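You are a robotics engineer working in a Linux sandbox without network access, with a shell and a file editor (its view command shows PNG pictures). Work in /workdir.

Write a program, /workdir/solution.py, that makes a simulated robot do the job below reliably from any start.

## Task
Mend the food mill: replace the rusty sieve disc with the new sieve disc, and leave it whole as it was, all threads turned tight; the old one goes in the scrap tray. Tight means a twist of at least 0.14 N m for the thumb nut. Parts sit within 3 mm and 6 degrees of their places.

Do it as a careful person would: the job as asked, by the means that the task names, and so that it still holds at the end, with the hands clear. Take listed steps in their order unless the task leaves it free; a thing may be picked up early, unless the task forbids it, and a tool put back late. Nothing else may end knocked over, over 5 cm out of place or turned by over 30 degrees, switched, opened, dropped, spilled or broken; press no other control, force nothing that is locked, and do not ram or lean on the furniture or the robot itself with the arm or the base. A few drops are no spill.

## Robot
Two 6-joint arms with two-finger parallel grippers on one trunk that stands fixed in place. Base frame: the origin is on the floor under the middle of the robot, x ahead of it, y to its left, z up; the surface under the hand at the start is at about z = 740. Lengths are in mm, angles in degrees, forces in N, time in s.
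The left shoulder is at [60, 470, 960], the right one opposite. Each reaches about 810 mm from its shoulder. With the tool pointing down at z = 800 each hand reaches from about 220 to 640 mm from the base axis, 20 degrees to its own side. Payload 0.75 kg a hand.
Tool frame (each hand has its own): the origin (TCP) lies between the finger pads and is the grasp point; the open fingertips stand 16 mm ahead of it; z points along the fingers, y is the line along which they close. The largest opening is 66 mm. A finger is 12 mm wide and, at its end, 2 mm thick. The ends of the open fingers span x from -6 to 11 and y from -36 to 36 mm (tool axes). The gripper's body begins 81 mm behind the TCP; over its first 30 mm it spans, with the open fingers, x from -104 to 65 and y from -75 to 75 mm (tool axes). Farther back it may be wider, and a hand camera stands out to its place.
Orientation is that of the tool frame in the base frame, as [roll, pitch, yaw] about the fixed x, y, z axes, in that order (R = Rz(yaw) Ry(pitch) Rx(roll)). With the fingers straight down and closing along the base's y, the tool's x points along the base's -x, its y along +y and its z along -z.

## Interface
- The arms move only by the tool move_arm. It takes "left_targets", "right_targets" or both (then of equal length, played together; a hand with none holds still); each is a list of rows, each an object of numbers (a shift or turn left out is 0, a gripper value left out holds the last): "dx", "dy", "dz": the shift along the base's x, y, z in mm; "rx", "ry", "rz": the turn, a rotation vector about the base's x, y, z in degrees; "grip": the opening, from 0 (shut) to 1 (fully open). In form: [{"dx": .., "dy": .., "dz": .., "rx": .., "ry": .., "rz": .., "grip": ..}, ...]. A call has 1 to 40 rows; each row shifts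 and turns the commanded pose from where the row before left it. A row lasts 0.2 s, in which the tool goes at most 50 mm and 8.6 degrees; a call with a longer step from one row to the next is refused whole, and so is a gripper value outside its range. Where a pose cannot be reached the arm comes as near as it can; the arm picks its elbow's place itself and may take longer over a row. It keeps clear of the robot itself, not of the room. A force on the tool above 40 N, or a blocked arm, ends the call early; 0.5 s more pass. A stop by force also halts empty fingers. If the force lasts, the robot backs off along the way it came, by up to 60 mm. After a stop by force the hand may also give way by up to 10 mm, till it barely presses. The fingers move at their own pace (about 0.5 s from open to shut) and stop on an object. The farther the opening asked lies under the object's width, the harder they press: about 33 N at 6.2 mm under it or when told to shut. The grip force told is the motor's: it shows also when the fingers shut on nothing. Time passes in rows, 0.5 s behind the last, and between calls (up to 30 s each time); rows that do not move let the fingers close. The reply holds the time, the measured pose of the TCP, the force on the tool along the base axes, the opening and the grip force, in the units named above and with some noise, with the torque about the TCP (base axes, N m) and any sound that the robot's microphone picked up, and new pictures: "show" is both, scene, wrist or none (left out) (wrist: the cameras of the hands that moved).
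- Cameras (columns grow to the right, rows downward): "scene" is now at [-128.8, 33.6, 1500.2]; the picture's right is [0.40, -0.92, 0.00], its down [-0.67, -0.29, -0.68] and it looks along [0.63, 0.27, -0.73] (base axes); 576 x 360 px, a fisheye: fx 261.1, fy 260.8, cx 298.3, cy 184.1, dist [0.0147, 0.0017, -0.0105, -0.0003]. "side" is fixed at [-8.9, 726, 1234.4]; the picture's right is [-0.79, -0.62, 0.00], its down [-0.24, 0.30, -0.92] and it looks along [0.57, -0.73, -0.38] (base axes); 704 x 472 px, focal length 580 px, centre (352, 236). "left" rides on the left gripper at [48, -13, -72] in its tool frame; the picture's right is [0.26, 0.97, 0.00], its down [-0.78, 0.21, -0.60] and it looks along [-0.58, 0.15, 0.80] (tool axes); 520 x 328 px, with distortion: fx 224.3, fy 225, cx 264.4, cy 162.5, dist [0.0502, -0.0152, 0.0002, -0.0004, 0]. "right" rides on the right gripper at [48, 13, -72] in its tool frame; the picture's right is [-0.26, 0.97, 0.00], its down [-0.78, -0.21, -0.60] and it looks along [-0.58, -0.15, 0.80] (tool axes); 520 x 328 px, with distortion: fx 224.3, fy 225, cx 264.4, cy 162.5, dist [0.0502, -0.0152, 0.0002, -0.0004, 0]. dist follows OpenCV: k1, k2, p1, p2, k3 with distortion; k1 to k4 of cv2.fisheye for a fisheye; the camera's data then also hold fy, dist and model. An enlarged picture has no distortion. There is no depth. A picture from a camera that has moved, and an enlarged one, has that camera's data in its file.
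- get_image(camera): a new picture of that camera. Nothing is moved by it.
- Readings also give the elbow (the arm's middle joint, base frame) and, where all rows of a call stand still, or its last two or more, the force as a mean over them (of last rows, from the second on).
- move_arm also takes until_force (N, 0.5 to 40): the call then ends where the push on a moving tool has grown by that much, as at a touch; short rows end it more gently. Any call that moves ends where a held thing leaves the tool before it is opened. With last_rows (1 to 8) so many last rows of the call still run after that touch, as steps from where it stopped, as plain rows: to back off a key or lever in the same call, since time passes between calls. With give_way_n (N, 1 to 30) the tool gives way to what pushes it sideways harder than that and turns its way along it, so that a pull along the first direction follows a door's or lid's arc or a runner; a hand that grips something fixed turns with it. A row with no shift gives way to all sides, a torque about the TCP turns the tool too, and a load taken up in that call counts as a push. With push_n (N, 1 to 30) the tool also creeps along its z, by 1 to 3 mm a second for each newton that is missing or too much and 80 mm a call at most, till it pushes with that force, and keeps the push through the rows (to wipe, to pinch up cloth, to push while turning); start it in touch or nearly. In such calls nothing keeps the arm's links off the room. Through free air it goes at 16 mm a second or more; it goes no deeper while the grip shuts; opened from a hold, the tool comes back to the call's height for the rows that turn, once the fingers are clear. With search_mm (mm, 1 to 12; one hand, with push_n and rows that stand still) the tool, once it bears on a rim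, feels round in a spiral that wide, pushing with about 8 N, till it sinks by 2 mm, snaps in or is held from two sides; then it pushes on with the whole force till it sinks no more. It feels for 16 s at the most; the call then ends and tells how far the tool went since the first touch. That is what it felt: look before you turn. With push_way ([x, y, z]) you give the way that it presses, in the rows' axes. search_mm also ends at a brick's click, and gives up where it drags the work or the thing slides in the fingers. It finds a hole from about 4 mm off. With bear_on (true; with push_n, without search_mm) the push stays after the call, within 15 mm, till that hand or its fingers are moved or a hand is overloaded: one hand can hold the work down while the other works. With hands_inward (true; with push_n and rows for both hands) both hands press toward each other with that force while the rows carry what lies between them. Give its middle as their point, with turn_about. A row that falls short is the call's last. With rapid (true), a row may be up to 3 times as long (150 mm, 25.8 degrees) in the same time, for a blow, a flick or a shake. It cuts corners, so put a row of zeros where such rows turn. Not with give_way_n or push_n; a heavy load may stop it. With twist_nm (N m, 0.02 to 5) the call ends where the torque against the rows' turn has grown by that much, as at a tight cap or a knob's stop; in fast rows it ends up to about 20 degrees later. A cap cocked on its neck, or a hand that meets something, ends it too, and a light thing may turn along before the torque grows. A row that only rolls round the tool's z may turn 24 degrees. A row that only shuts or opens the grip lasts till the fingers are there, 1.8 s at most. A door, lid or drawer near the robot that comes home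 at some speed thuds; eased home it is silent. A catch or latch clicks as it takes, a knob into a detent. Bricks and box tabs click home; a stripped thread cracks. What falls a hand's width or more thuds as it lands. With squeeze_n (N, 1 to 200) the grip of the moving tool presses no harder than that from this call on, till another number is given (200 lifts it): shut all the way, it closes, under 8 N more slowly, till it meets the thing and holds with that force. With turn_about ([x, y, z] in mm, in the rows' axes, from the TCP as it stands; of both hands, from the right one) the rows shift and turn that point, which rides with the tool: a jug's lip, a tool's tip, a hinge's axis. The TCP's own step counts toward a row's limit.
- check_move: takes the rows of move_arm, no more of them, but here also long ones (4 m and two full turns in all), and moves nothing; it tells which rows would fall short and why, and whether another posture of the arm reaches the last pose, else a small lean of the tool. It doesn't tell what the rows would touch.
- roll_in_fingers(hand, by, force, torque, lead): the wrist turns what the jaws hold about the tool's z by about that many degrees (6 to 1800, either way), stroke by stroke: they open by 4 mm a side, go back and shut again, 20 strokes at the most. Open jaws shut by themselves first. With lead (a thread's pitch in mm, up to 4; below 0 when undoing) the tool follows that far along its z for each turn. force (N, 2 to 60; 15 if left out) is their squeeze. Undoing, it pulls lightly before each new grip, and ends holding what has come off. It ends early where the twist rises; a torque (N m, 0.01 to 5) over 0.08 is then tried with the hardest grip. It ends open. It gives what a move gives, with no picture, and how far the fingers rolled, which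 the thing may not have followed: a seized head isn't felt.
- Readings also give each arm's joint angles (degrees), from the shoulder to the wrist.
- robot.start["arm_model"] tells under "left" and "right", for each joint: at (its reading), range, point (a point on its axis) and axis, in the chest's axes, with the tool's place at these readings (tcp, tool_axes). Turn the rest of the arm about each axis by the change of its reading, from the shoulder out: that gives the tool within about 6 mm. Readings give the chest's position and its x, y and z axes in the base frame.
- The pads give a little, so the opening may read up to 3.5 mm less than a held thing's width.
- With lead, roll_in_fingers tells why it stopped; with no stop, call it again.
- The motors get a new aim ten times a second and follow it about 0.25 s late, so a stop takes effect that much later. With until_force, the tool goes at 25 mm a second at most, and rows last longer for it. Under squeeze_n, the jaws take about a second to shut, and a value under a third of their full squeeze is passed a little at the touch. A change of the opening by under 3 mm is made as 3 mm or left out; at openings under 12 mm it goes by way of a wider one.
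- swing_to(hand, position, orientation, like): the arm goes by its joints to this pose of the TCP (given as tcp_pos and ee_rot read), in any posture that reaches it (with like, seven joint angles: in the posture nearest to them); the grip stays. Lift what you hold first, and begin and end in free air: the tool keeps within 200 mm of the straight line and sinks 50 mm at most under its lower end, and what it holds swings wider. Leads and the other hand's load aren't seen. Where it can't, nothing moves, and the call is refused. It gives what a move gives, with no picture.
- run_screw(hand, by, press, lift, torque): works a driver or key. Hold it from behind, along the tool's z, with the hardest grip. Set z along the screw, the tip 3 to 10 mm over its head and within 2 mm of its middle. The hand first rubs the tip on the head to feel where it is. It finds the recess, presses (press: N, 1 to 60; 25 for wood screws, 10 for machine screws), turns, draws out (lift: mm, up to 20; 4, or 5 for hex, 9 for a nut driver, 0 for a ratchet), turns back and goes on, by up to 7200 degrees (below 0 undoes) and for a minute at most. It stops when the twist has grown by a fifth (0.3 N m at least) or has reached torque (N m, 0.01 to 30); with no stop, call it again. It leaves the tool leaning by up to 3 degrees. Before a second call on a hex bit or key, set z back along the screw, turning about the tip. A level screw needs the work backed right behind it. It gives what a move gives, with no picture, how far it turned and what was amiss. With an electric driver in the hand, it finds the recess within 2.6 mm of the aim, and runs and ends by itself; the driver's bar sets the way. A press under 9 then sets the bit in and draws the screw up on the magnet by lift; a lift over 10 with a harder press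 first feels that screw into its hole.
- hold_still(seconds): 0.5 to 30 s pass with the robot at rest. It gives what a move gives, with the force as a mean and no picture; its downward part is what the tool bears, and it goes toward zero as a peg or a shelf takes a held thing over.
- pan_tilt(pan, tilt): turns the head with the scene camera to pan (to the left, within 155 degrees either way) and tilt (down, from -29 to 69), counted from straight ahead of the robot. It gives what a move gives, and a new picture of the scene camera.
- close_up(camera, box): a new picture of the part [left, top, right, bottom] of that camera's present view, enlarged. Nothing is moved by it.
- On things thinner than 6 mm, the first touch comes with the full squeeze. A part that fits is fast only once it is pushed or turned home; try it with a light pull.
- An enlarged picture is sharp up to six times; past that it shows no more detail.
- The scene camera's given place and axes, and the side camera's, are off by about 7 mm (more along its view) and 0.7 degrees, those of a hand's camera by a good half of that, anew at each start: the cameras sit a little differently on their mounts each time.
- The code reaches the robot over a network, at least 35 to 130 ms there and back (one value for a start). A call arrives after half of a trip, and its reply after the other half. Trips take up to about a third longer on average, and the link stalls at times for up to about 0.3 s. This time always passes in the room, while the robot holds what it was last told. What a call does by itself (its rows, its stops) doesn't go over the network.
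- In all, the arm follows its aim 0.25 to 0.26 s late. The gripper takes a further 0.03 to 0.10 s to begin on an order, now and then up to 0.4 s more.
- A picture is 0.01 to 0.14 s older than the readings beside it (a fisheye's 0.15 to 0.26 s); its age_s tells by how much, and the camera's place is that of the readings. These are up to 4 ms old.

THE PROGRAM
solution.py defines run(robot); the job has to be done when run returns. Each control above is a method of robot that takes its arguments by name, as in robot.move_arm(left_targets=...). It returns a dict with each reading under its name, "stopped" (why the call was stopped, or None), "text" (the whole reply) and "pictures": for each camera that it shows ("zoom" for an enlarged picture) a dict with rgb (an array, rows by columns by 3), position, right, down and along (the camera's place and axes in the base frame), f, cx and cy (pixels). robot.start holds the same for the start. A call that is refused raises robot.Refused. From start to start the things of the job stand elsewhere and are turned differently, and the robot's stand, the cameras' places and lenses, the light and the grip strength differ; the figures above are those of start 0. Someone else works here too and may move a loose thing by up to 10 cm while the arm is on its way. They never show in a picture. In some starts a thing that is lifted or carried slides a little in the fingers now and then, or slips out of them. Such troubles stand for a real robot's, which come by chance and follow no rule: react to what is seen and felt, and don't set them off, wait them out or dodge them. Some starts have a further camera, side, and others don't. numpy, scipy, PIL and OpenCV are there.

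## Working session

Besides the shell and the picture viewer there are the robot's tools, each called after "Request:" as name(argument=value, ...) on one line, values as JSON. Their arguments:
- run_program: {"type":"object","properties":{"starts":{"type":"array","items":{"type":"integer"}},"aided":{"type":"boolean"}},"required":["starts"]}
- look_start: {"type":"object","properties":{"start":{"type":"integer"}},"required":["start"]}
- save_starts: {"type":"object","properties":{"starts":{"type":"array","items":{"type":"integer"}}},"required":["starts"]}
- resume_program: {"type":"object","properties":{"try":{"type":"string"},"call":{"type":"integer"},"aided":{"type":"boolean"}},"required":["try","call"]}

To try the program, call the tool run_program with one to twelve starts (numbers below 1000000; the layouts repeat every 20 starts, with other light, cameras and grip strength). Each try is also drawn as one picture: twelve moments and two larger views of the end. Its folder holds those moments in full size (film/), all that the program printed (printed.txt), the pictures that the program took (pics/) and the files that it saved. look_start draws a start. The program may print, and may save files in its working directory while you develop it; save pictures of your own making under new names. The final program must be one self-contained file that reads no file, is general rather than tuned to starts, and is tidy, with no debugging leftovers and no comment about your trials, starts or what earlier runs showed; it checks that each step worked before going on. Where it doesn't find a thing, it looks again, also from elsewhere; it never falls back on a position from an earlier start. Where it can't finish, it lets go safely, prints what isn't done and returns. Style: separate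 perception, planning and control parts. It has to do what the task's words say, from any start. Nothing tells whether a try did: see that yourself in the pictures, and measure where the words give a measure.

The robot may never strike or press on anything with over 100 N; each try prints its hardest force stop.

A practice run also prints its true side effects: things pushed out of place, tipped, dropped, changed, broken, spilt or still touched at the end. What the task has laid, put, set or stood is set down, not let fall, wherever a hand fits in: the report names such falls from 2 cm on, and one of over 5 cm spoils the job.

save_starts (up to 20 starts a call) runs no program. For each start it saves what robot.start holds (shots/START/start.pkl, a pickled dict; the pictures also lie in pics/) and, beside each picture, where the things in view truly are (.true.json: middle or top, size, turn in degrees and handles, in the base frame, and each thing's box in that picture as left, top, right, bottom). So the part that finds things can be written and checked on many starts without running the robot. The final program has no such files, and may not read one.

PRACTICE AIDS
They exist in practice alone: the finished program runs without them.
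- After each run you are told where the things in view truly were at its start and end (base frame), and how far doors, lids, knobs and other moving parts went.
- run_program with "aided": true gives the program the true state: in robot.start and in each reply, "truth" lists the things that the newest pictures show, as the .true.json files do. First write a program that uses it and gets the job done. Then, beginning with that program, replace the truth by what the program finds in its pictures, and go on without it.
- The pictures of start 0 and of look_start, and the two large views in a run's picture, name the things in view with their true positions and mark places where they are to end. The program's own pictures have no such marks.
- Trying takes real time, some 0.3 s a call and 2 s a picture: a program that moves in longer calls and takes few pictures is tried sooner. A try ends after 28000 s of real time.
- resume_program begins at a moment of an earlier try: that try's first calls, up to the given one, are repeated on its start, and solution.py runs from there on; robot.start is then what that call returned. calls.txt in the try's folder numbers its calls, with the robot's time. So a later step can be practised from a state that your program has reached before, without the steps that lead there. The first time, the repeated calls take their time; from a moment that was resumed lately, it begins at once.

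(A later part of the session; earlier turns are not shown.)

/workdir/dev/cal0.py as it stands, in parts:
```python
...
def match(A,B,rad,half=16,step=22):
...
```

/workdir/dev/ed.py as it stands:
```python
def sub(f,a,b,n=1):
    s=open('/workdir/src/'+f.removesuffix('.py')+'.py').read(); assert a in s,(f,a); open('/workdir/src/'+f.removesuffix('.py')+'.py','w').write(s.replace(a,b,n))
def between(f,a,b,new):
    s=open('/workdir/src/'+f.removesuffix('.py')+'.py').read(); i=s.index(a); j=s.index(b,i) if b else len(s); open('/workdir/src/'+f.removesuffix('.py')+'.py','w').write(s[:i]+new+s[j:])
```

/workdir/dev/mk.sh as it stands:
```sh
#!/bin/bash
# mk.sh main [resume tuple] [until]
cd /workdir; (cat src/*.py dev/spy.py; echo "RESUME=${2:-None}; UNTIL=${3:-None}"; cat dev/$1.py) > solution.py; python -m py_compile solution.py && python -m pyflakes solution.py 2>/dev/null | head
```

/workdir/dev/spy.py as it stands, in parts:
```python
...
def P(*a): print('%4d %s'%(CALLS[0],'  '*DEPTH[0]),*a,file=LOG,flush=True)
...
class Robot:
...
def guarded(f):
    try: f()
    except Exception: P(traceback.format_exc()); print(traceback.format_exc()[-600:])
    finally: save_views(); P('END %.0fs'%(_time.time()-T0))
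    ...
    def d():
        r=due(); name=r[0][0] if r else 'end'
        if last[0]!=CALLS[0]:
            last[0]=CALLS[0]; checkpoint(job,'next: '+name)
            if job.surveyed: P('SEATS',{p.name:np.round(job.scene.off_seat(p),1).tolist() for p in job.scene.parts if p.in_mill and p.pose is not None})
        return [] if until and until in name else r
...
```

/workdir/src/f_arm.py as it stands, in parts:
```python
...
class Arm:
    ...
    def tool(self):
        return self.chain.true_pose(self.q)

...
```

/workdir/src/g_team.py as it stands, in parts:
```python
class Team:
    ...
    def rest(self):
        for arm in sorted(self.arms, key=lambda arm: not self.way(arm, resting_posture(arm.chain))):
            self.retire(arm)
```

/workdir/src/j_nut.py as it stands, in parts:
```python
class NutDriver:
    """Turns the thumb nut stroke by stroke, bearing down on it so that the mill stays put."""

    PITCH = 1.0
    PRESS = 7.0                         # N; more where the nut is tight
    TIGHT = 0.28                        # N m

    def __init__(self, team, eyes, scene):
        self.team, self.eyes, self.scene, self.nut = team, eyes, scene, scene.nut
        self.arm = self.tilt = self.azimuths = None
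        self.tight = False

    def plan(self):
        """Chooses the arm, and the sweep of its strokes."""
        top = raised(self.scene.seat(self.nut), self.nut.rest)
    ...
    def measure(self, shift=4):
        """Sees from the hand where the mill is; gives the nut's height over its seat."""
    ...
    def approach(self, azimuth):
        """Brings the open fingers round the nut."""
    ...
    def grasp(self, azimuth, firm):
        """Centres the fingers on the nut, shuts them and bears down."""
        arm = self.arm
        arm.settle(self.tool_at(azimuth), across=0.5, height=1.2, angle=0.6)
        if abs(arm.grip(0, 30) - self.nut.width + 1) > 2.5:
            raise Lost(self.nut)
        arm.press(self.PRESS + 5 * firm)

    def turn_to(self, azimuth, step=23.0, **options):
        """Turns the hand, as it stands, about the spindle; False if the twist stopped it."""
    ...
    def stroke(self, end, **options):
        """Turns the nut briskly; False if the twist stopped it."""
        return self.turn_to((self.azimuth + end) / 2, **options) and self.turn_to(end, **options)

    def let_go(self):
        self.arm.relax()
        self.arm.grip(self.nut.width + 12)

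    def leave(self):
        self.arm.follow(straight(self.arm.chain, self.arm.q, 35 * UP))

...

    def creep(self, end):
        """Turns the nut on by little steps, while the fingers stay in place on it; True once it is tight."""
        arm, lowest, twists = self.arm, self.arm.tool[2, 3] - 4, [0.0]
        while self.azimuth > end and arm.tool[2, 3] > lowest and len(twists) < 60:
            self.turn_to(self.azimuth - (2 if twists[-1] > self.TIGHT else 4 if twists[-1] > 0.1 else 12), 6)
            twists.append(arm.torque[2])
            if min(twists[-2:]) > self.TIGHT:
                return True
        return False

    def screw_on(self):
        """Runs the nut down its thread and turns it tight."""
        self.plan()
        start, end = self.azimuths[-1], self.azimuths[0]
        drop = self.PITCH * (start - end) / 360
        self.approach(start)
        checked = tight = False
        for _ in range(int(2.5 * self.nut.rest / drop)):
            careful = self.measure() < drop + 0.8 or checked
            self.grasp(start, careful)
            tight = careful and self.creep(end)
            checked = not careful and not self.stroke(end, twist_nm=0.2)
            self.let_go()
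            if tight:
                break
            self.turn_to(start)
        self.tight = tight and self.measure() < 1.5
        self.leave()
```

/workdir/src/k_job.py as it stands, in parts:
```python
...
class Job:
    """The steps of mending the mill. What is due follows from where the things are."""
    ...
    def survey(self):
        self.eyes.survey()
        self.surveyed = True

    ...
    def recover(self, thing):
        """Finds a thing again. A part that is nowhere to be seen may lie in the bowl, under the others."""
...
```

```bash
cd /workdir; for f in $(grep -l "held thing left" runs/0[3-6]*/log.txt); do echo == $f; grep -B7 -A2 "held thing left" $f | cut -c1-170; done | head -170
```

```text
== runs/031_start1/log.txt
 834    az 178.4 lag -1.50 F [ 3.9  4.6 13.1] T [-0.32  0.09  0.36] z 905.06 bowl y-126.0 t0 crank y-162.0 t3 nut y98.0 t0
 836    az 176.1 lag -1.82 F [ 1.7  2.1 10.5] T [-0.23 -0.02  0.41] z 905.06 bowl y-126.0 t0 crank y-162.0 t3 nut y98.0 t0
 838    az 174.0 lag -1.89 F [ 2.1  1.7 11.1] T [-0.2   0.05  0.42] z 904.97 bowl y-126.0 t0 crank y-162.0 t3 nut y98.0 t0
 840    az 172.0 lag -2.01 F [ 3.2  3.5 13. ] T [-0.19  0.05  0.46] z 905.00 bowl y-126.0 t0 crank y-162.0 t3 nut y98.0 t0
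 842    az 169.2 lag -1.29 F [ 2.3  3.6 12.6] T [-0.24  0.12  0.27] z 905.09 bowl y-126.0 t0 crank y-162.0 t3 nut y98.0 t0
 844    az 166.1 lag -0.98 F [ 1.1  0.7 10.9] T [-0.19 -0.09  0.2 ] z 905.11 bowl y-126.0 t0 crank y-162.0 t3 nut y98.0 t0
 847    az 150.8 lag -1.08 F [ 2.4 -0.6 14.5] T [-0.07  0.08  0.25] z 904.55 bowl y-126.0 t0 crank y-162.0 t3 nut y98.0 t0
 848    STOP move_arm stopped in row 4 (right hand): the held thing left the tool; the commanded pose is now the measured one
 852    az 110.5 lag 0.70 F [ 1.2  0.3 -0.5] T [ 0.05 -0.02 -0.03] z 900.41 bowl y-128.0 t0 crank y-166.0 t3 nut y97.0 t0
 854    az 98.3 lag 0.98 F [-0.9 -3.3 -1. ] T [ 0.09 -0.04  0.02] z 903.08 bowl y-128.0 t0 crank y-166.0 t3 nut y97.0 t0
== runs/032_start2/log.txt
 321        grip(right, 34.20) -> 33.90 F[-1.5 -0.5 -1.5]
 322        settle(right, <532.5 -373.6 793.3 y-110.0 l154.0>) -> 0.20 [-0.03  0.3   0.25  0.09  0.16  0.04]
 322        locate(right, new disc, 3)
 323          refit(new disc, [V66], arr) -> True s0.61 d[ 0.19 -0.05 -0.43  0.    0.   -0.45] <533.9 -370.4 738.9 y-0.0 l0.0>
 324        settle(right, <532.7 -373.6 776.8 y-110.0 l154.0>) -> 0.28 [-0.28  0.01  0.42  0.03  0.23 -0.07]
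 328        settle(right, <532.7 -373.6 768.8 y-110.0 l154.0>) -> 0.86 [-0.37 -0.35 -0.18 -0.18 -0.02  0.01]
 329        grip(right, 0) -> 19.70 F[0.3 0.1 0. ]
 332          STOP move_arm stopped in row 8 (right hand): the held thing left the tool; the commanded pose is now the measured one
 332        !! lift Dropped [the new disc is not where it was]
 332      !! pick Dropped [the new disc is not where it was]
== runs/032_start4/log.txt
 183        settle(right, <362.0 -34.5 913.0 y-110.2 l154.0>) -> 0.91 [-1.07 -0.84 -1.04 -0.44  0.17  0.11]
 183        locate(right, crank, 3)
 184          refit(food mill, [V48], arr) -> True s0.63 d[0.34 0.26 0.   0.   0.   0.01] <363.7 -30.8 740.0 y-63.2 l0.0>
 184          refit(crank, [V48], arr) -> True s0.68 d[ 0.34  0.57 -0.5   0.43  0.21  0.02] <364.3 -29.6 863.6 y-100.2 l3.7>
 185        settle(right, <362.7 -33.8 896.5 y-110.2 l154.0>) -> 0.51 [ 0.07 -0.46 -1.43 -0.39  0.18 -0.27]
 190        settle(right, <362.7 -33.8 888.5 y-110.2 l154.0>) -> 0.99 [ 0.2  -0.56 -0.69 -0.26  0.03 -0.25]
 191        grip(right, 0) -> 22.70 F[ 0.7 -0.1 -0.7]
 195          STOP move_arm stopped in row 6 (right hand): the held thing left the tool; the commanded pose is now the measured one
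 195        !! lift Dropped [the crank is not where it was]
 195      !! pick Dropped [the crank is not where it was]
== runs/034_start12/log.txt
 218        settle(right, <342.6 -131.5 897.1 y-93.8 l154.0>) -> 0.28 [-0.02 -0.17 -0.12  0.23 -0.12 -0.1 ]
 221        settle(right, <342.6 -131.5 889.1 y-93.8 l154.0>) -> 0.41 [ 0.07  0.14 -0.12  0.06  0.23  0.16]
 222        grip(right, 0) -> 21.60 F[-1.2 -1.   0.9]
 226        lift(right) -> None F[-1.4 -1.2 -1.1]
 226    = take right  T: bowl [341, -90, 821] y-78.0 t0; crank [336, -163, 932] y-115.0 t3
 226    lay_aside(right, [ 343.02 -328.12  740.  ])
 226      put_down(right, <478.0 -520.0 740.0 y123.2 l0.0>)
 227        STOP move_arm stopped in row 19 (right hand): the held thing left the tool; the commanded pose is now the measured one
 227      !! put_down Dropped [the crank is not where it was]
 227    !! lay_aside Dropped [the crank is not where it was]
--
 327        grip(left, 34.20) -> 33.90 F[ 3.8 -3.4  0. ]
 330        settle(left, <439.6 46.4 793.6 y103.5 l154.0>) -> 0.32 [ 0.1   0.27 -0.14 -0.09  0.47 -0.08]
 330        locate(left, rusty disc, 3)
 331          refit(rusty disc, [V66], arr) -> True s0.71 d[-0.17  0.05 -0.72  0.    0.   -0.2 ] <440.2 43.0 739.0 y-176.5 l0.0>
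 333        settle(left, <439.4 46.4 776.9 y103.5 l154.0>) -> 0.33 [-0.27  0.19 -0.18  0.13  0.24  0.02]
 336        settle(left, <439.4 46.4 768.9 y103.5 l154.0>) -> 0.98 [ 0.1  -0.58  0.02 -0.    0.03  0.  ]
 337        grip(left, 0) -> 19.80 F[ 1.8 -1.5 -0.1]
 340          STOP move_arm stopped in row 7 (left hand): the held thing left the tool; the commanded pose is now the measured one
 340        !! lift Dropped [the rusty disc is not where it was]
 340      !! pick Dropped [the rusty disc is not where it was]
== runs/036_start16/log.txt
1296        settle(right, <254.1 -408.3 834.2 y-70.1 l154.0>) -> 0.43 [-0.48 -0.41 -0.98  0.26  0.44  0.39]
1296        locate(right, rusty disc, 3)
1297          refit(food mill, [V312], arr) -> True s0.41 d[ 0.2   1.57  0.    0.    0.   -0.02] <254.9 -401.5 740.0 y-129.9 l0.0>
1297          refit(rusty disc, [V312], arr) -> True s0.71 d[-0.09 -0.3  -2.2   1.09  0.01 -0.24] <253.1 -401.3 778.2 y-130.2 l8.0>
1299        settle(right, <254.2 -407.4 815.9 y-70.2 l154.0>) -> 0.89 [ 0.8  -0.39 -0.    0.07  0.06  0.04]
1302        settle(right, <254.2 -407.4 807.9 y-70.2 l154.0>) -> 0.67 [ 0.4  -0.03 -0.17  0.28  0.14  0.23]
1303        grip(right, 0) -> 19.50 F[-1.4  1.2  1.8]
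1306          STOP move_arm stopped in row 7 (right hand): the held thing left the tool; the commanded pose is now the measured one
1306        !! lift Dropped [the rusty disc is not where it was]
1306      !! pick Dropped [the rusty disc is not where it was]
== runs/039_start29/log.txt
 270        refit(food mill, [V49], arr) -> True s0.62 d[-0.06 -0.86  0.    0.    0.   -4.2 ] <404.5 -0.4 740.0 y-93.4 l0.0>
 270        refit(thumb nut, [V49], arr) -> True s0.62 d[-0.    0.04  0.4   0.    0.    0.  ] <404.5 -0.4 891.6 y-93.4 l0.0>
 270      measure() -> 5.61  T: bowl [410, 53, 821] y-93.0 t0; crank [387, -17, 883] y-126.0 t4; nut [404, 6, 900] y-17.0 t0
 276      settle(left, <405.4 0.7 911.8 y50.0 l172.0>) -> 2.66 [-0.34 -0.11  3.19  0.08  0.14 -0.17]
 277      grip(left, 0, 30) -> 28.50 F[ 2.8 -3.8  0.7]
 278      press(left, 7.00) -> None F[ 5.7 -4.8 14.6]
 279      turn_to(-49.90) -> True az-50.2 F[-4.6  6.2  6.3] Tz-0.03
 280        STOP move_arm stopped in row 9 (left hand): the held thing left the tool; the commanded pose is now the measured one
 280      turn_to(30) -> False az-5.9 F[ 2.4 -6.4  2. ] Tz-0.01
 282      grip(left, 41.90) -> 41.60 F[ 0.6 -1.8  0.1]
== runs/040_start46/log.txt
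 446        grip(right, 34.20) -> 34.00 F[-2.7 -2.4 -0.1]
 447        settle(right, <496.8 -0.6 787.5 y-132.9 l154.0>) -> 0.51 [ 0.54  0.54 -0.97  0.1   0.05 -0.01]
 447        locate(right, new disc, 3)
 448          refit(new disc, [V91], arr) -> True s0.64 d[-0.08  0.01 -0.18  0.    0.    0.08] <499.1 2.0 738.9 y17.1 l0.0>
 449        settle(right, <496.7 -0.6 771.3 y-132.9 l154.0>) -> 0.75 [-0.58  0.49  0.44  0.12  0.04  0.16]
 453        settle(right, <496.7 -0.6 763.3 y-132.9 l154.0>) -> 0.60 [-0.15 -0.33  0.07  0.12 -0.19  0.04]
 454        grip(right, 0) -> 20.00 F[-3.2 -2.3  1. ]
 457          STOP move_arm stopped in row 8 (right hand): the held thing left the tool; the commanded pose is now the measured one
 457        !! lift Dropped [the new disc is not where it was]
 457      !! pick Dropped [the new disc is not where it was]
--
 650        grip(right, 34.20) -> 33.60 F[-2.6 -2.4  0.2]
 651        settle(right, <498.4 -0.6 787.7 y-132.9 l154.0>) -> 0.93 [ 1.24  0.65  1.93  0.11 -0.2  -0.01]
 651        locate(right, new disc, 3)
 652          refit(new disc, [V127], arr) -> True s0.64 d[-0.18  0.85 -0.06  0.    0.    0.13] <500.6 2.8 739.2 y17.1 l0.0>
 653        settle(right, <498.2 0.2 771.6 y-132.9 l154.0>) -> 0.59 [ 0.2  -0.56  0.3  -0.03 -0.06 -0.01]
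 654        settle(right, <498.2 0.2 763.6 y-132.9 l154.0>) -> 0.33 [ 0.16 -0.12 -0.33  0.03 -0.06 -0.08]
 655        grip(right, 0) -> 18.80 F[0.  0.5 0.4]
 658          STOP move_arm stopped in row 8 (right hand): the held thing left the tool; the commanded pose is now the measured one
 658        !! lift Dropped [the new disc is not where it was]
 658      !! pick Dropped [the new disc is not where it was]
--
 923        grip(right, 34.20) -> 33.60 F[ 1.8  0.4 -1.4]
 925        settle(right, <496.9 0.3 787.5 y-133.0 l154.0>) -> 0.23 [-0.34 -0.03 -0.25 -0.06  0.2   0.03]
 925        locate(right, new disc, 3)
 926          refit(new disc, [V175], arr) -> True s0.66 d[-0.22 -0.64 -0.58  0.    0.    0.13] <499.1 2.2 738.5 y17.0 l0.0>
 927        settle(right, <496.7 -0.4 770.9 y-133.0 l154.0>) -> 0.70 [ 0.21  0.67 -0.03  0.14 -0.12  0.13]
 931        settle(right, <496.7 -0.4 762.9 y-133.0 l154.0>) -> 0.86 [-0.21 -0.47 -0.71 -0.01 -0.02  0.04]
 932        grip(right, 0) -> 18.60 F[-1.1 -2.8 -0.7]
 934          STOP move_arm stopped in row 6 (right hand): the held thing left the tool; the commanded pose is now the measured one
 934        !! lift Dropped [the new disc is not where it was]
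 934      !! pick Dropped [the new disc is not where it was]
== runs/041_start49/log.txt
 606        grip(right, 0) -> 30.80 F[1.8 0.  0.3]
 609          feel_grip(right)
 610            refit(bridge, [V111], arr) -> True s0.65 d[ 0.52  0.42 -1.62 -0.12 -0.28  0.04] <582.4 -279.1 782.4 y-141.4 l0.5>
 610          = feel_grip True 
 610        lift(right) -> None F[ 2.5  0.3 -3.2]
 610    = take right  T: bowl [401, 47, 821] y-102.0 t0; bridge [585, -270, 794] y-140.0 t0
 610    thread_on(right)
 611      STOP move_arm stopped in row 10 (right hand): the held thing left the tool; the commanded pose is now the measured one
 611    !! thread_on Dropped [the bridge is not where it was]
 611  !! install Dropped [the bridge is not where it was]
== runs/047_start67/log.txt
 311        grip(left, 34.20) -> 34.10 F[-1.   0.9 -0.8]
 314        settle(left, <296.1 40.3 787.6 y175.3 l154.0>) -> 0.97 [ 0.29 -1.42  1.49 -0.31 -0.09  0.03]
 314        locate(left, rusty disc, 3)
 315          refit(rusty disc, [V66], arr) -> True s0.67 d[ 0.19 -0.15 -0.23  0.    0.    0.08] <299.7 39.9 738.9 y175.3 l0.0>
 316        settle(left, <296.2 40.2 771.3 y175.3 l154.0>) -> 0.56 [-0.17  0.54 -0.97  0.15  0.01 -0.19]
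 318        settle(left, <296.2 40.2 763.3 y175.3 l154.0>) -> 0.33 [ 0.19  0.04 -0.49 -0.01 -0.13 -0.15]
 319        grip(left, 0) -> 20.00 F[ 0.7 -1.   0. ]
 321          STOP move_arm stopped in row 9 (left hand): the held thing left the tool; the commanded pose is now the measured one
 321        !! lift Dropped [the rusty disc is not where it was]
 321      !! pick Dropped [the rusty disc is not where it was]
== runs/047_start70/log.txt
 325        grip(left, 0) -> 20.00 F[0.9 0.3 0.1]
 328          feel_grip(left)
 329            refit(rusty disc, [V67], arr) -> True s0.62 d[-0.77 -0.17 -0.74 -0.51 -0.01 -0.  ] <299.9 62.7 785.3 y166.1 l0.4>
 329          = feel_grip True 
 329        lift(left) -> None F[-0.9  0.4 -1.6]
 329    = take left  T: bowl [416, -97, 821] y-129.0 t0; disc [506, -428, 753] y-37.0 t0; rusty [308, 57, 799] y179.0 t0
 329    put_down(left, <515.2 203.7 744.0 y100.8 l0.0>, scrap tray)
 330      STOP move_arm stopped in row 8 (left hand): the held thing left the tool; the commanded pose is now the measured one
 330    !! put_down Dropped [the rusty disc is not where it was]
 330  !! scrap Dropped [the rusty disc is not where it was]
== runs/047_start89/log.txt
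 458        grip(right, 34.20) -> 34.80 F[-2.1 -1.3 -0.6]
 459        settle(right, <419.4 -219.9 787.1 y120.0 l154.0>) -> 0.95 [-0.19  1.4  -2.84  0.05  0.24  0.25]
 459        locate(right, new disc, 3)
 460          refit(new disc, [V76], arr) -> True s0.65 d[-0.12  0.16  0.22  0.    0.    0.07] <421.0 -222.7 738.9 y-0.0 l0.0>
 461        settle(right, <419.2 -219.7 771.3 y120.0 l154.0>) -> 0.25 [ 0.25  0.04 -0.62  0.07  0.06 -0.22]
 462        settle(right, <419.2 -219.7 763.3 y120.0 l154.0>) -> 0.93 [-0.3   0.34  1.4   0.13  0.17 -0.21]
 463        grip(right, 0) -> 19.50 F[ 0.4 -0.8  0.4]
 465          STOP move_arm stopped in row 8 (right hand): the held thing left the tool; the commanded pose is now the measured one
 465        !! lift Dropped [the new disc is not where it was]
 465      !! pick Dropped [the new disc is not where it was]
== runs/052_start0/log.txt
 234      settle(right, <354.0 -500.8 762.8 y-74.2 l154.0>) -> 0.32 [-0.09  0.17 -0.25 -0.06  0.12  0.04]
 235      grip(right, 0) -> 20.00 F[ 0.3 -1.3 -0.7]
 238        feel_grip(right)
 239          refit(new disc, [V83], arr) -> True s0.67 d[ 0.1   0.4   0.47 -0.53  0.28 -0.  ] <352.9 -498.0 782.8 y-154.3 l0.8>
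 239        = feel_grip True 
 239      lift(right) -> None F[-0.5 -0.1 -1.8]
 239  = take right  T: bowl [439, -46, 821] y-48.0 t0; disc [352, -502, 797] y105.0 t0; rusty [467, -83, 786] y-48.0 t0
 240  STOP move_arm stopped in row 8 (right hand): the held thing left the tool; the commanded pose is now the measured one
 240  CHECKPOINT take 333s 258MB
 240  recover(new disc)
== runs/052_start5/log.txt
 173      settle(right, <413.5 -455.8 763.9 y61.8 l154.0>) -> 0.87 [ 0.52  0.05 -0.56 -0.01  0.03  0.06]
 174      grip(right, 0) -> 18.80 F[-2.8 -0.2  0.6]
 177        feel_grip(right)
 178          refit(new disc, [V64], arr) -> True s0.62 d[ 0.12  0.11 -0.32  0.31 -0.56 -0.  ] <411.4 -459.3 783.1 y31.7 l0.3>
```

```bash
cd /workdir; python - <<'E'
import re,glob
for f in sorted(glob.glob('runs/04[5-9]*/log.txt')+glob.glob('runs/051*/log.txt')):
    L=open(f).read().split('\n'); on=False; out=[]; seq=[]
    for l in L:
        if re.match(r' *\d+ +creep\(',l): on=True; seq=[]
        m=re.search(r'turn_to.* az(\S+) F\[(.*?)\] Tz(\S+)',l)
        if m and on: seq.append(round(float(m[3])*100))
        m=re.match(r' *\d+ +(= creep|!! creep) (\w+)',l)
        if m:
            on=False
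            import numpy as np
            k=next((i for i,v in enumerate(seq) if v>10),len(seq))
            base='(%d: %d..%d)'%(k,min(seq[:k]),max(seq[:k])) if k else ''
            out.append(base+' '.join(map(str,seq[k:]))+' '+m[2][0])
    if out: print(f.split('/')[1][:12],' | '.join(out))
E
```

```text
045_start42 (26: -1..8) F | (3: 0..10)23 24 25 26 39 33 T
045_start56 (18: 0..7) F | (10: -5..8)17 15 19 20 21 30 29 T
045_start57 (26: 0..10) F | (5: -1..6)20 23 26 21 24 42 40 T
045_start58 (23: -3..10)23 22 25 F | 22 9 34 26 28 19 30 23 19 31 28 34 42 T | (1: 9..9)30 25 25 17 37 28 11 20 25 46 44 T
045_start59 (24: -1..10)19 24 26 F | 43 42 T
045_start63 (26: -3..7) F | (3: 0..4)18 11 17 24 22 15 29 29 T | 43 31 T
045_start69 (25: -3..9)14 F | 19 18 22 24 26 27 37 37 T | 47 33 T
047_start60 (25: -1..7)23 F | 24 25 35 34 T
047_start61 (21: 2..10) F | (4: 5..10)24 21 28 21 31 25 35 33 T
047_start64 (23: -4..8) F | (23: -2..8)11 18 22 26 26 23 9 46 F | 28 31 33 T
047_start65 (21: -3..9) F | (7: 0..8)11 10 22 28 12 4 25 35 34 T | 23 32 29 T
047_start67 (26: -3..9) F | (17: -2..7)16 18 24 24 26 31 25 42 41 T | 19 19 27 35 30 T
047_start70 (23: -2..8)11 20 16 25 26 30 23 14 12 F | 22 6 39 39 T
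047_start71 (26: 1..8) F | (2: 2..2)13 11 1 24 18 22 28 29 27 30 36 T
047_start89 (27: -3..8) F | (7: -2..6)21 24 24 23 27 24 33 30 T
048_start72 (24: -2..8) F | (26: -3..8) F | (4: -2..7)16 18 23 20 23 23 18 11 7 50 44 T
048_start73 (23: 0..10)19 18 23 26 20 6 23 F | 22 25 25 32 29 T
048_start74 (27: -2..8) F | (22: -1..10)20 22 22 23 30 32 T | 28 28 30 32 T
048_start75 (24: -5..7)16 19 21 23 17 27 28 36 F | 35 31 T
048_start76 (26: -5..5) F | (3: -1..4)13 15 16 14 21 21 24 17 0 23 33 37 T
048_start77 (4: 1..8)11 6 7 10 6 9 12 3 6 9 6 4 4 0 -2 7 5 4 3 0 2 5 5 F | (4: 5..10)23 27 29 26 23 29 25 35 39 T | 36 30 T
048_start78 (24: -3..9)11 13 22 28 31 23 F | 23 29 28 37 33 T
048_start79 (23: 0..9)16 19 20 27 25 24 34 36 T
051_start104 (23: -3..5)11 8 22 21 20 33 23 33 29 T
051_start65 (19: 0..8) F | (9: -1..6)16 11 8 24 26 24 29 35 T
051_start74 (23: -2..8)12 11 16 19 24 20 F | 44 38 T
051_start77 (25: -1..9) F | (26: 2..10) F | (25: 1..10)19 20 F | 23 24 20 22 31 27 28 19 27 16 23 24 25 53 35 T | 15 18 33 30 T
```

```bash
cd /workdir; grep " az " runs/031_start1/log.txt | sed -n 1,200p | awk '{print}' | cut -c1-150 | tail -50
```

```text
1041    az 223.7 lag -12.00 F [ 1.6 -1.9  0.4] T [ 0.12  0.07 -0.12] z 861.87 bowl y-137.0 t3 crank y-174.0 t5 nut y88.0 t3
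1043    az 223.8 lag -12.02 F [ 2.1 -2.   0. ] T [ 0.02  0.08 -0.08] z 861.95 bowl y-137.0 t3 crank y-174.0 t5 nut y88.0 t3
1045    az 223.9 lag -12.00 F [ 2.7 -2.2 -0.5] T [ 0.05  0.1  -0.15] z 862.03 bowl y-137.0 t3 crank y-174.0 t5 nut y88.0 t3
1047    az 224.5 lag -12.00 F [-1.4 -7.2 -0.7] T [ 0.14 -0.09 -0.09] z 863.75 bowl y-137.0 t3 crank y-174.0 t6 nut y88.0 t3
1049    az 224.6 lag -12.00 F [ 1.3 -3.5 -0.3] T [ 0.09 -0.04 -0.1 ] z 863.83 bowl y-137.0 t3 crank y-174.0 t6 nut y88.0 t4
1051    az 224.8 lag -11.99 F [-1.  -6.3 -1.7] T [ 0.13 -0.04 -0.07] z 864.40 bowl y-137.0 t4 crank y-174.0 t6 nut y88.0 t4
1053    az 225.3 lag -12.12 F [ 2.5  0.  -0.6] T [-0.08  0.13 -0.18] z 864.18 bowl y-137.0 t4 crank y-174.0 t6 nut y88.0 t4
1055    az 225.5 lag -12.07 F [ 2.5 -1.5  0. ] T [ 0.03  0.1  -0.15] z 864.25 bowl y-137.0 t4 crank y-174.0 t6 nut y88.0 t4
1057    az 225.6 lag -12.00 F [-0.7 -6.4  0.4] T [ 0.05  0.03 -0.1 ] z 864.42 bowl y-137.0 t4 crank y-174.0 t6 nut y88.0 t4
1059    az 225.9 lag -12.01 F [-1.7 -6.3 -1.7] T [ 0.16 -0.06 -0.04] z 864.70 bowl y-137.0 t5 crank y-174.0 t7 nut y88.0 t5
1061    az 226.4 lag -11.93 F [ 1.1 -2.2 -0.5] T [ 0.    0.1  -0.12] z 865.07 bowl y-137.0 t5 crank y-174.0 t7 nut y88.0 t5
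1063    az 226.4 lag -11.99 F [-2.3 -6.2 -0.7] T [ 0.14 -0.02 -0.09] z 865.17 bowl y-137.0 t5 crank y-174.0 t7 nut y88.0 t5
1065    az 226.5 lag -11.99 F [ 0.5 -3.9 -0.6] T [ 0.17  0.01 -0.08] z 865.20 bowl y-137.0 t5 crank y-174.0 t7 nut y88.0 t6
1067    az 226.8 lag -12.01 F [-2.9 -7.9 -1.4] T [ 0.09 -0.04 -0.06] z 867.47 bowl y-137.0 t6 crank y-174.0 t8 nut y88.0 t6
1069    az 227.2 lag -12.00 F [ 0.8 -2.6  2.9] T [ 0.13  0.07 -0.11] z 867.88 bowl y-137.0 t6 crank y-174.0 t8 nut y87.0 t6
1071    az 227.4 lag -12.00 F [ 0.  -4.2  1.2] T [ 0.1   0.05 -0.12] z 867.85 bowl y-137.0 t6 crank y-174.0 t8 nut y87.0 t6
1073    az 227.5 lag -12.00 F [ 2.7 -1.5  2.7] T [ 0.16  0.07 -0.11] z 867.93 bowl y-137.0 t6 crank y-174.0 t8 nut y87.0 t7
1075    az 227.6 lag -11.98 F [-1.7 -6.9 -0.8] T [ 0.06  0.02 -0.06] z 867.90 bowl y-137.0 t7 crank y-174.0 t8 nut y87.0 t7
1077    az 227.9 lag -12.02 F [-2.  -7.8  0.4] T [ 0.12 -0.05 -0.12] z 867.99 bowl y-137.0 t7 crank y-174.0 t9 nut y87.0 t7
1079    az 228.1 lag -11.99 F [-3.6 -8.1  0.8] T [ 0.15 -0.05 -0.04] z 868.27 bowl y-137.0 t7 crank y-174.0 t9 nut y87.0 t7
1081    az 228.5 lag -12.01 F [-1.  -7.1  0.9] T [ 0.02  0.14 -0.1 ] z 868.11 bowl y-137.0 t8 crank y-174.0 t9 nut y87.0 t8
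1083    az 228.5 lag -12.00 F [-1.8 -6.9  1.6] T [ 0.13  0.03 -0.13] z 868.12 bowl y-137.0 t8 crank y-174.0 t9 nut y87.0 t8
1085    az 228.9 lag -12.00 F [-3.6 -8.4  0. ] T [ 0.19 -0.09 -0.06] z 868.75 bowl y-137.0 t8 crank y-174.0 t10 nut y87.0 t8
1087    az 229.0 lag -11.99 F [-3.3 -7.8  1.7] T [ 0.17 -0.07 -0.09] z 868.74 bowl y-137.0 t8 crank y-174.0 t10 nut y87.0 t8
1089    az 229.3 lag -12.00 F [ 2.9 -0.7  2.1] T [-0.01  0.12 -0.12] z 868.59 bowl y-137.0 t8 crank y-174.0 t10 nut y87.0 t9
1091    az 229.4 lag -11.90 F [-0.4 -6.6  2.2] T [ 0.09  0.08 -0.08] z 868.56 bowl y-137.0 t9 crank y-174.0 t10 nut y87.0 t9
1093    az 229.6 lag -12.11 F [-1.6 -6.8  1.7] T [ 0.01  0.07 -0.11] z 868.79 bowl y-137.0 t9 crank y-174.0 t10 nut y87.0 t9
1095    az 229.8 lag -11.99 F [-1.8 -7.6  1.1] T [ 0.07  0.03 -0.05] z 868.78 bowl y-137.0 t9 crank y-174.0 t11 nut y87.0 t9
1097    az 230.2 lag -12.03 F [ 0.6 -4.2  1.8] T [ 0.06  0.07 -0.03] z 868.85 bowl y-137.0 t9 crank y-174.0 t11 nut y87.0 t9
1099    az 230.4 lag -12.07 F [ 0.5 -3.9  2. ] T [ 0.12  0.01 -0.12] z 868.74 bowl y-137.0 t9 crank y-174.0 t11 nut y87.0 t9
1101    az 230.6 lag -12.00 F [-2.7 -7.5  1.5] T [ 0.18 -0.04 -0.07] z 868.53 bowl y-137.0 t10 crank y-174.0 t11 nut y87.0 t10
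1103    az 230.9 lag -11.91 F [ 0.  -6.1  2.2] T [-0.02  0.07 -0.07] z 868.74 bowl y-137.0 t10 crank y-174.0 t12 nut y87.0 t10
1105    az 231.0 lag -12.02 F [ 1.5 -3.7  3.4] T [ 0.06  0.16 -0.1 ] z 868.44 bowl y-137.0 t10 crank y-174.0 t12 nut y87.0 t10
1107    az 231.2 lag -12.02 F [-3.  -7.7  1.9] T [ 0.13  0.   -0.05] z 868.52 bowl y-137.0 t11 crank y-174.0 t12 nut y87.0 t11
1109    az 231.6 lag -11.97 F [-1.4 -5.5  2.4] T [-0.01  0.12 -0.06] z 868.57 bowl y-137.0 t11 crank y-174.0 t13 nut y87.0 t11
1111    az 231.8 lag -12.00 F [-2.9 -8.4  1.8] T [ 0.13 -0.01 -0.06] z 868.03 bowl y-137.0 t11 crank y-174.0 t13 nut y87.0 t11
1113    az 232.0 lag -12.11 F [-1.9 -7.1  2.6] T [ 0.05  0.07 -0.08] z 867.92 bowl y-137.0 t11 crank y-174.0 t12 nut y87.0 t11
1115    az 232.3 lag -12.01 F [-3.  -8.5  1.9] T [ 0.23 -0.06 -0.08] z 866.91 bowl y-137.0 t12 crank y-173.0 t12 nut y87.0 t12
1117    az 232.6 lag -12.00 F [-4.3 -9.1  1.8] T [ 0.23 -0.09 -0.03] z 866.95 bowl y-137.0 t12 crank y-173.0 t12 nut y87.0 t12
1119    az 233.0 lag -11.99 F [ 2.6 -0.9  2.4] T [ 0.02  0.08 -0.07] z 866.91 bowl y-137.0 t12 crank y-172.0 t12 nut y87.0 t12
1121    az 233.0 lag -11.99 F [-1.2 -5.8  1.9] T [ 0.03  0.03 -0.05] z 866.90 bowl y-137.0 t12 crank y-172.0 t12 nut y87.0 t12
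1123    az 232.9 lag -11.81 F [-2.8 -7.8  2. ] T [ 0.09  0.01 -0.01] z 866.88 bowl y-137.0 t13 crank y-171.0 t12 nut y87.0 t13
1125    az 233.1 lag -12.08 F [-3.5 -7.9  2.1] T [ 0.1  -0.06 -0.05] z 866.73 bowl y-137.0 t13 crank y-170.0 t12 nut y87.0 t13
1127    az 233.3 lag -12.01 F [-4.9 -8.8  2.1] T [ 0.14 -0.1  -0.04] z 866.83 bowl y-137.0 t13 crank y-169.0 t12 nut y87.0 t13
1129    az 233.4 lag -11.99 F [-2.7 -8.   2.3] T [ 0.14 -0.07 -0.1 ] z 866.80 bowl y-137.0 t13 crank y-168.0 t12 nut y87.0 t13
1131    az 233.6 lag -12.01 F [-2.  -9.6  3.8] T [ 0.2  -0.13 -0.07] z 867.20 bowl y-137.0 t14 crank y-168.0 t13 nut y87.0 t14
1133    az 233.9 lag -11.81 F [ -4.9 -11.9   3.9] T [ 0.2  -0.07 -0.03] z 867.58 bowl y-137.0 t14 crank y-169.0 t15 nut y87.0 t14
1135    az 234.0 lag -12.08 F [-0.6 -6.8  7.4] T [ 0.16  0.05 -0.04] z 867.49 bowl y-137.0 t14 crank y-169.0 t15 nut y87.0 t14
1137    az 234.4 lag -12.21 F [-2.4 -9.   4.6] T [-0.04  0.    0.  ] z 867.57 bowl y-137.0 t14 crank y-169.0 t15 nut y87.0 t14
1139    az -124.9 lag -12.09 F [ -6.  -12.1   5.1] T [ 0.2  -0.12  0.01] z 868.34 bowl y-137.0 t16 crank y-170.0 t17 nut y87.0 t16
```

```bash
cd /workdir; grep " az " runs/031_start1/log.txt | awk '$1>770 && $1<856' | cut -c1-150; ls runs/030*/log.txt runs/029*/log.txt; grep -h " az " runs/030*/log.txt | tail -40 | cut -c1-150
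```

```text
 780    az -72.2 lag -0.24 F [2.7 3.6 9.6] T [-0.12  0.25  0.15] z 903.91 bowl y-124.0 t0 crank y-159.0 t4 nut y123.0 t1
 782    az -75.9 lag -0.16 F [2.9 3.4 8.4] T [-0.1   0.2   0.16] z 903.85 bowl y-124.0 t0 crank y-159.0 t4 nut y119.0 t0
 784    az -79.3 lag -0.41 F [ 3.4  4.9 11.3] T [-0.25  0.3   0.15] z 903.74 bowl y-124.0 t0 crank y-159.0 t3 nut y116.0 t0
 786    az -82.6 lag -0.58 F [ 4.4  6.  13.1] T [-0.19  0.29  0.23] z 903.18 bowl y-125.0 t0 crank y-160.0 t3 nut y113.0 t0
 788    az -85.8 lag -0.62 F [ 4.6  8.  12.3] T [-0.18  0.28  0.22] z 903.13 bowl y-125.0 t0 crank y-160.0 t3 nut y110.0 t0
 790    az -89.1 lag -0.58 F [ 4.1  5.9 12.2] T [-0.14  0.34  0.23] z 902.99 bowl y-125.0 t0 crank y-161.0 t3 nut y107.0 t0
 792    az -91.9 lag -1.02 F [ 2.2  3.2 10.7] T [-0.05  0.22  0.26] z 902.95 bowl y-125.0 t0 crank y-161.0 t3 nut y104.0 t0
 794    az -94.9 lag -0.90 F [ 3.2  6.2 12.1] T [-0.07  0.31  0.24] z 902.78 bowl y-125.0 t0 crank y-161.0 t3 nut y101.0 t0
 796    az -97.6 lag -1.12 F [ 3.6  5.9 10.9] T [-0.1   0.26  0.36] z 902.65 bowl y-125.0 t0 crank y-161.0 t3 nut y99.0 t0
 798    az -100.0 lag -1.36 F [ 1.9  5.1 10.1] T [-0.02  0.24  0.39] z 902.40 bowl y-125.0 t0 crank y-161.0 t3 nut y99.0 t0
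 810    az 199.8 lag -2.11 F [ 1.1  2.  11.7] T [-0.06  0.05  0.57] z 905.00 bowl y-125.0 t0 crank y-161.0 t3 nut y99.0 t0
 812    az 198.6 lag -2.69 F [ 3.7  4.7 13. ] T [-0.16  0.02  0.67] z 904.92 bowl y-125.0 t0 crank y-161.0 t3 nut y99.0 t0
 814    az 197.6 lag -3.00 F [ 4.1  3.7 12.8] T [-0.16  0.    0.69] z 904.90 bowl y-125.0 t0 crank y-162.0 t3 nut y98.0 t0
 816    az 196.3 lag -2.70 F [ 4.9  5.9 14.8] T [-0.13  0.03  0.62] z 904.89 bowl y-126.0 t0 crank y-162.0 t3 nut y98.0 t0
 818    az 194.9 lag -2.71 F [ 5.9  6.6 15. ] T [-0.16  0.09  0.65] z 904.89 bowl y-126.0 t0 crank y-162.0 t3 nut y98.0 t0
 820    az 193.6 lag -2.71 F [ 3.9  6.3 12.9] T [-0.24  0.    0.6 ] z 904.90 bowl y-126.0 t0 crank y-162.0 t3 nut y98.0 t0
 822    az 192.1 lag -2.55 F [ 2.1  2.3 11.8] T [-0.31  0.03  0.55] z 904.80 bowl y-126.0 t0 crank y-162.0 t3 nut y98.0 t0
 824    az 190.5 lag -2.33 F [ 1.9  3.4 12.2] T [-0.36  0.02  0.54] z 904.83 bowl y-126.0 t0 crank y-162.0 t3 nut y98.0 t0
 826    az 188.6 lag -2.22 F [ 4.6  6.8 15.8] T [-0.39  0.06  0.51] z 904.92 bowl y-126.0 t0 crank y-162.0 t3 nut y98.0 t0
 828    az 186.5 lag -1.88 F [ 2.8  2.6 11.8] T [-0.29 -0.01  0.37] z 905.12 bowl y-126.0 t0 crank y-162.0 t3 nut y98.0 t0
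 830    az 183.6 lag -1.20 F [ 3.3  4.6 11.5] T [-0.27  0.03  0.33] z 905.03 bowl y-126.0 t0 crank y-162.0 t3 nut y98.0 t0
 832    az 181.0 lag -1.40 F [1.7 3.4 9.4] T [-0.29 -0.06  0.29] z 904.88 bowl y-126.0 t0 crank y-162.0 t3 nut y98.0 t0
 834    az 178.4 lag -1.50 F [ 3.9  4.6 13.1] T [-0.32  0.09  0.36] z 905.06 bowl y-126.0 t0 crank y-162.0 t3 nut y98.0 t0
 836    az 176.1 lag -1.82 F [ 1.7  2.1 10.5] T [-0.23 -0.02  0.41] z 905.06 bowl y-126.0 t0 crank y-162.0 t3 nut y98.0 t0
 838    az 174.0 lag -1.89 F [ 2.1  1.7 11.1] T [-0.2   0.05  0.42] z 904.97 bowl y-126.0 t0 crank y-162.0 t3 nut y98.0 t0
 840    az 172.0 lag -2.01 F [ 3.2  3.5 13. ] T [-0.19  0.05  0.46] z 905.00 bowl y-126.0 t0 crank y-162.0 t3 nut y98.0 t0
 842    az 169.2 lag -1.29 F [ 2.3  3.6 12.6] T [-0.24  0.12  0.27] z 905.09 bowl y-126.0 t0 crank y-162.0 t3 nut y98.0 t0
 844    az 166.1 lag -0.98 F [ 1.1  0.7 10.9] T [-0.19 -0.09  0.2 ] z 905.11 bowl y-126.0 t0 crank y-162.0 t3 nut y98.0 t0
 847    az 150.8 lag -1.08 F [ 2.4 -0.6 14.5] T [-0.07  0.08  0.25] z 904.55 bowl y-126.0 t0 crank y-162.0 t3 nut y98.0 t0
 852    az 110.5 lag 0.70 F [ 1.2  0.3 -0.5] T [ 0.05 -0.02 -0.03] z 900.41 bowl y-128.0 t0 crank y-166.0 t3 nut y97.0 t0
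 854    az 98.3 lag 0.98 F [-0.9 -3.3 -1. ] T [ 0.09 -0.04  0.02] z 903.08 bowl y-128.0 t0 crank y-166.0 t3 nut y97.0 t0
runs/029_start1/log.txt
runs/030_start1/log.txt
```

```bash
cd /workdir/dev; cat ed.py; cat > e1.py <<'E'
from ed import *
sub('j_nut','''    TIGHT = 0.28                        # N m
''','''    SNUG, TIGHT = 0.1, 0.28             # N m: the nut begins to bear; it is home
''')
between('j_nut','    def creep(self, end):','    def screw_on(self):','''    def creep(self, end):
        """Turns the nut on by little steps, while the fingers stay in place on it; True once it is tight."""
        arm, lowest, twists = self.arm, self.arm.tool[2, 3] - 4, [self.SNUG]
        for _ in range(60):
            if self.azimuth < end or arm.tool[2, 3] < lowest or sum(twist > self.SNUG for twist in twists) > 9:
                break
            step = 2 if twists[-1] > self.TIGHT else 4 if max(twists[-2:]) >= self.SNUG else 12
            self.turn_to(self.azimuth - step, 6)
            twists.append(arm.torque[2])
            if min(twists[-2:]) > self.TIGHT:
                return True
        return False

''')
E
python e1.py; sed -n 98,140p ../src/j_nut.py
cat > m_tight.py <<'E'
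def run(robot):
    robot=Robot(robot); job=JOB[0]=Job(robot)
    def go():
        job.survey(); d=job.driver
        for k in range(4):
            try:
                d.plan(); start=d.azimuths[0]; d.approach(start); d.measure(); d.grasp(start,True); d.turn_to(start+40,4); d.stroke(min(start+[100,280,200,60][k],d.azimuths[-1])); d.let_go(); d.leave()
                for again in range(2):
                    d.screw_on(); P('TIGHT',k,again,d.tight)
            except Lost as e:
                P('LOST',e); job.recover(job.scene.bowl)
        job.team.rest()
    guarded(go)
E
cd ..; bash dev/mk.sh m_tight
```

```text
def sub(f,a,b,n=1):
    s=open('/workdir/src/'+f.removesuffix('.py')+'.py').read(); assert a in s,(f,a); open('/workdir/src/'+f.removesuffix('.py')+'.py','w').write(s.replace(a,b,n))
def between(f,a,b,new):
    s=open('/workdir/src/'+f.removesuffix('.py')+'.py').read(); i=s.index(a); j=s.index(b,i) if b else len(s); open('/workdir/src/'+f.removesuffix('.py')+'.py','w').write(s[:i]+new+s[j:])
            firm = heights[-1] < 1.2 and heights[-1] - heights[0] < 0.5
            self.grasp(start, firm)
            if firm:
                self.turn_to(start + 40, 4)
            self.stroke(end)
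            self.let_go()
            self.turn_to(start)
            heights.append(self.measure())
        self.leave()

    def creep(self, end):
        """Turns the nut on by little steps, while the fingers stay in place on it; True once it is tight."""
        arm, lowest, twists = self.arm, self.arm.tool[2, 3] - 4, [self.SNUG]
        for _ in range(60):
            if self.azimuth < end or arm.tool[2, 3] < lowest or sum(twist > self.SNUG for twist in twists) > 9:
                break
            step = 2 if twists[-1] > self.TIGHT else 4 if max(twists[-2:]) >= self.SNUG else 12
            self.turn_to(self.azimuth - step, 6)
            twists.append(arm.torque[2])
            if min(twists[-2:]) > self.TIGHT:
                return True
        return False

    def screw_on(self):
        """Runs the nut down its thread and turns it tight."""
        self.plan()
        start, end = self.azimuths[-1], self.azimuths[0]
        drop = self.PITCH * (start - end) / 360
        self.approach(start)
        checked = tight = False
        for _ in range(int(2.5 * self.nut.rest / drop)):
            careful = self.measure() < drop + 0.8 or checked
            self.grasp(start, careful)
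            tight = careful and self.creep(end)
            checked = not careful and not self.stroke(end, twist_nm=0.2)
            self.let_go()
            if tight:
                break
            self.turn_to(start)
        self.tight = tight and self.measure() < 1.5
        self.leave()
```

Request:
run_program(starts=[114,111,115,109], aided=true)

```text
start 114: the program ran to its end; ended at 793 s after 428 calls; force stops 0; side effects: none; picture: runs/067_start114/film.png
truly, at the start (base frame, mm): food mill bowl middle [437.0, -36.0, 821.0], turned -104.0 degrees; sieve disc middle [412.0, -328.0, 753.0], turned -178.0 degrees; mill paddle middle [419.0, -91.0, 821.0], turned -104.0 degrees; mill bridge middle [422.0, -80.0, 843.0], turned -104.0 degrees; mill crank middle [399.0, -97.0, 883.0], turned -143.0 degrees; thumb nut middle [422.0, -80.0, 894.0], turned -104.0 degrees; rusty sieve disc middle [422.0, -80.0, 786.0], turned -104.0 degrees; scrap tray top [475.0, 245.0, 744.0], turned -90.0 degrees; scrap tray middle [475.0, 245.0, 752.0], turned -90.0 degrees; leaflet middle [714.0, -39.0, 873.0], turned -99.0 degrees
truly, at the end (base frame, mm): food mill bowl middle [437.0, -36.0, 821.0], turned -105.0 degrees; sieve disc middle [412.0, -328.0, 753.0], turned -178.0 degrees; mill paddle middle [419.0, -91.0, 821.0], turned -105.0 degrees; mill bridge middle [421.0, -80.0, 843.0], turned -105.0 degrees; mill crank middle [400.0, -98.0, 883.0], turned -142.0 degrees; thumb nut middle [422.0, -80.0, 894.0], turned -105.0 degrees; rusty sieve disc middle [422.0, -80.0, 786.0], turned -105.0 degrees; scrap tray top [475.0, 245.0, 744.0], turned -90.0 degrees; scrap tray middle [475.0, 245.0, 752.0], turned -90.0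 degrees

start 111: the program ran to its end; ended at 947 s after 554 calls; force stops 0; side effects: none; picture: runs/067_start111/film.png
truly, at the start (base frame, mm): food mill bowl middle [352.0, -77.0, 821.0], turned -41.0 degrees; sieve disc middle [502.0, -418.0, 753.0], turned 37.0 degrees; mill paddle middle [394.0, -118.0, 821.0], turned -41.0 degrees; mill bridge middle [385.0, -110.0, 843.0], turned -41.0 degrees; mill crank middle [389.0, -138.0, 883.0], turned -81.0 degrees; thumb nut middle [385.0, -110.0, 894.0], turned -41.0 degrees; rusty sieve disc middle [385.0, -110.0, 786.0], turned -41.0 degrees; scrap tray top [525.0, 195.0, 744.0], turned -90.0 degrees; scrap tray middle [525.0, 195.0, 752.0], turned -90.0 degrees
truly, at the end (base frame, mm): food mill bowl middle [355.0, -78.0, 821.0], turned -44.0 degrees; sieve disc middle [502.0, -418.0, 753.0], turned 37.0 degrees; mill paddle middle [394.0, -121.0, 821.0], turned -45.0 degrees; mill bridge middle [386.0, -113.0, 843.0], turned -44.0 degrees; mill crank middle [388.0, -142.0, 883.0], turned -85.0 degrees; thumb nut middle [386.0, -113.0, 894.0], turned -44.0 degrees; rusty sieve disc middle [386.0, -113.0, 786.0], turned -44.0 degrees; scrap tray top [525.0, 195.0, 744.0], turned -90.0 degrees; scrap tray middle [525.0, 195.0, 752.0], turned -90.0 degrees

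start 115: the program ran to its end; ended at 693 s after 368 calls; force stops 0; side effects: none; picture: runs/067_start115/film.png
truly, at the start (base frame, mm): food mill bowl middle [364.0, -107.0, 821.0], turned -88.0 degrees; sieve disc middle [301.0, -398.0, 753.0], turned -35.0 degrees; mill paddle middle [363.0, -166.0, 821.0], turned -88.0 degrees; mill bridge middle [362.0, -154.0, 843.0], turned -88.0 degrees; mill crank middle [345.0, -177.0, 883.0], turned -127.0 degrees; thumb nut middle [362.0, -154.0, 894.0], turned -88.0 degrees; rusty sieve disc middle [362.0, -154.0, 786.0], turned -88.0 degrees; scrap tray top [475.0, 195.0, 744.0], turned -90.0 degrees; scrap tray middle [475.0, 195.0, 752.0], turned -90.0 degrees; leaflet middle [628.0, -137.0, 873.0], turned -94.0 degrees
truly, at the end (base frame, mm): food mill bowl middle [366.0, -107.0, 821.0], turned -88.0 degrees; sieve disc middle [301.0, -398.0, 753.0], turned -35.0 degrees; mill paddle middle [363.0, -165.0, 821.0], turned -88.0 degrees; mill bridge middle [363.0, -155.0, 843.0], turned -88.0 degrees; mill crank middle [347.0, -177.0, 883.0], turned -125.0 degrees; thumb nut middle [363.0, -154.0, 894.0], turned -88.0 degrees; rusty sieve disc middle [363.0, -154.0, 786.0], turned -88.0 degrees; scrap tray top [475.0, 195.0, 744.0], turned -90.0 degrees; scrap tray middle [475.0, 195.0, 752.0], turned -90.0 degrees

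start 109: the program ran to its end; ended at 609 s after 313 calls; force stops 0; side effects: fm nut is still touched; picture: runs/067_start109/film.png
truly, at the start (base frame, mm): food mill bowl middle [413.0, 56.0, 821.0], turned -91.0 degrees; sieve disc middle [423.0, -216.0, 753.0], turned 178.0 degrees; mill paddle middle [408.0, -2.0, 821.0], turned -91.0 degrees; mill bridge middle [408.0, 9.0, 843.0], turned -91.0 degrees; mill crank middle [390.0, -12.0, 883.0], turned -131.0 degrees; thumb nut middle [408.0, 9.0, 894.0], turned -91.0 degrees; rusty sieve disc middle [408.0, 9.0, 786.0], turned -91.0 degrees; scrap tray top [425.0, 295.0, 744.0], turned -90.0 degrees; scrap tray middle [425.0, 295.0, 752.0], turned -90.0 degrees; leaflet middle [664.0, 68.0, 873.0], turned -85.0 degrees
truly, at the end (base frame, mm): food mill bowl middle [410.0, 50.0, 821.0], turned -92.0 degrees; sieve disc middle [423.0, -216.0, 753.0], turned 178.0 degrees; mill paddle middle [404.0, -8.0, 821.0], turned -92.0 degrees; mill bridge middle [404.0, 4.0, 843.0], turned -92.0 degrees; mill crank middle [386.0, -18.0, 883.0], turned -130.0 degrees; thumb nut middle [404.0, 4.0, 894.0], turned -91.0 degrees; rusty sieve disc middle [404.0, 4.0, 786.0], turned -92.0 degrees; scrap tray top [425.0, 295.0, 744.0], turned -90.0 degrees; leaflet middle [664.0, 68.0, 873.0], turned -85.0 degrees; scrap tray middle [425.0, 295.0, 752.0], turned -90.0 degrees
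^^^
  File "solution.py", line 2359, in screw_on
    tight = careful and self.creep(end)
                        ~~~~~~~~~~^^^^^
  File "solution.py", line 2629, in g
    try: r=f(self,*a,**k)
           ~^^^^^^^^^^^^^
  File "solution.py", line 2343, in creep
    self.turn_to(self.azimuth - step, 6)
    ~~~~~~~~~~~~^^^^^^^^^^^^^^^^^^^^^^^^
  File "solution.py", line 2629, in g
    try: r=f(self,*a,**k)
           ~^^^^^^^^^^^^^
  File "solution.py", line 2296, in turn_to
    raise Trouble("the arm can't follow the thumb nut round")
<run_path>.Trouble: the arm can't follow the thumb nut round
```

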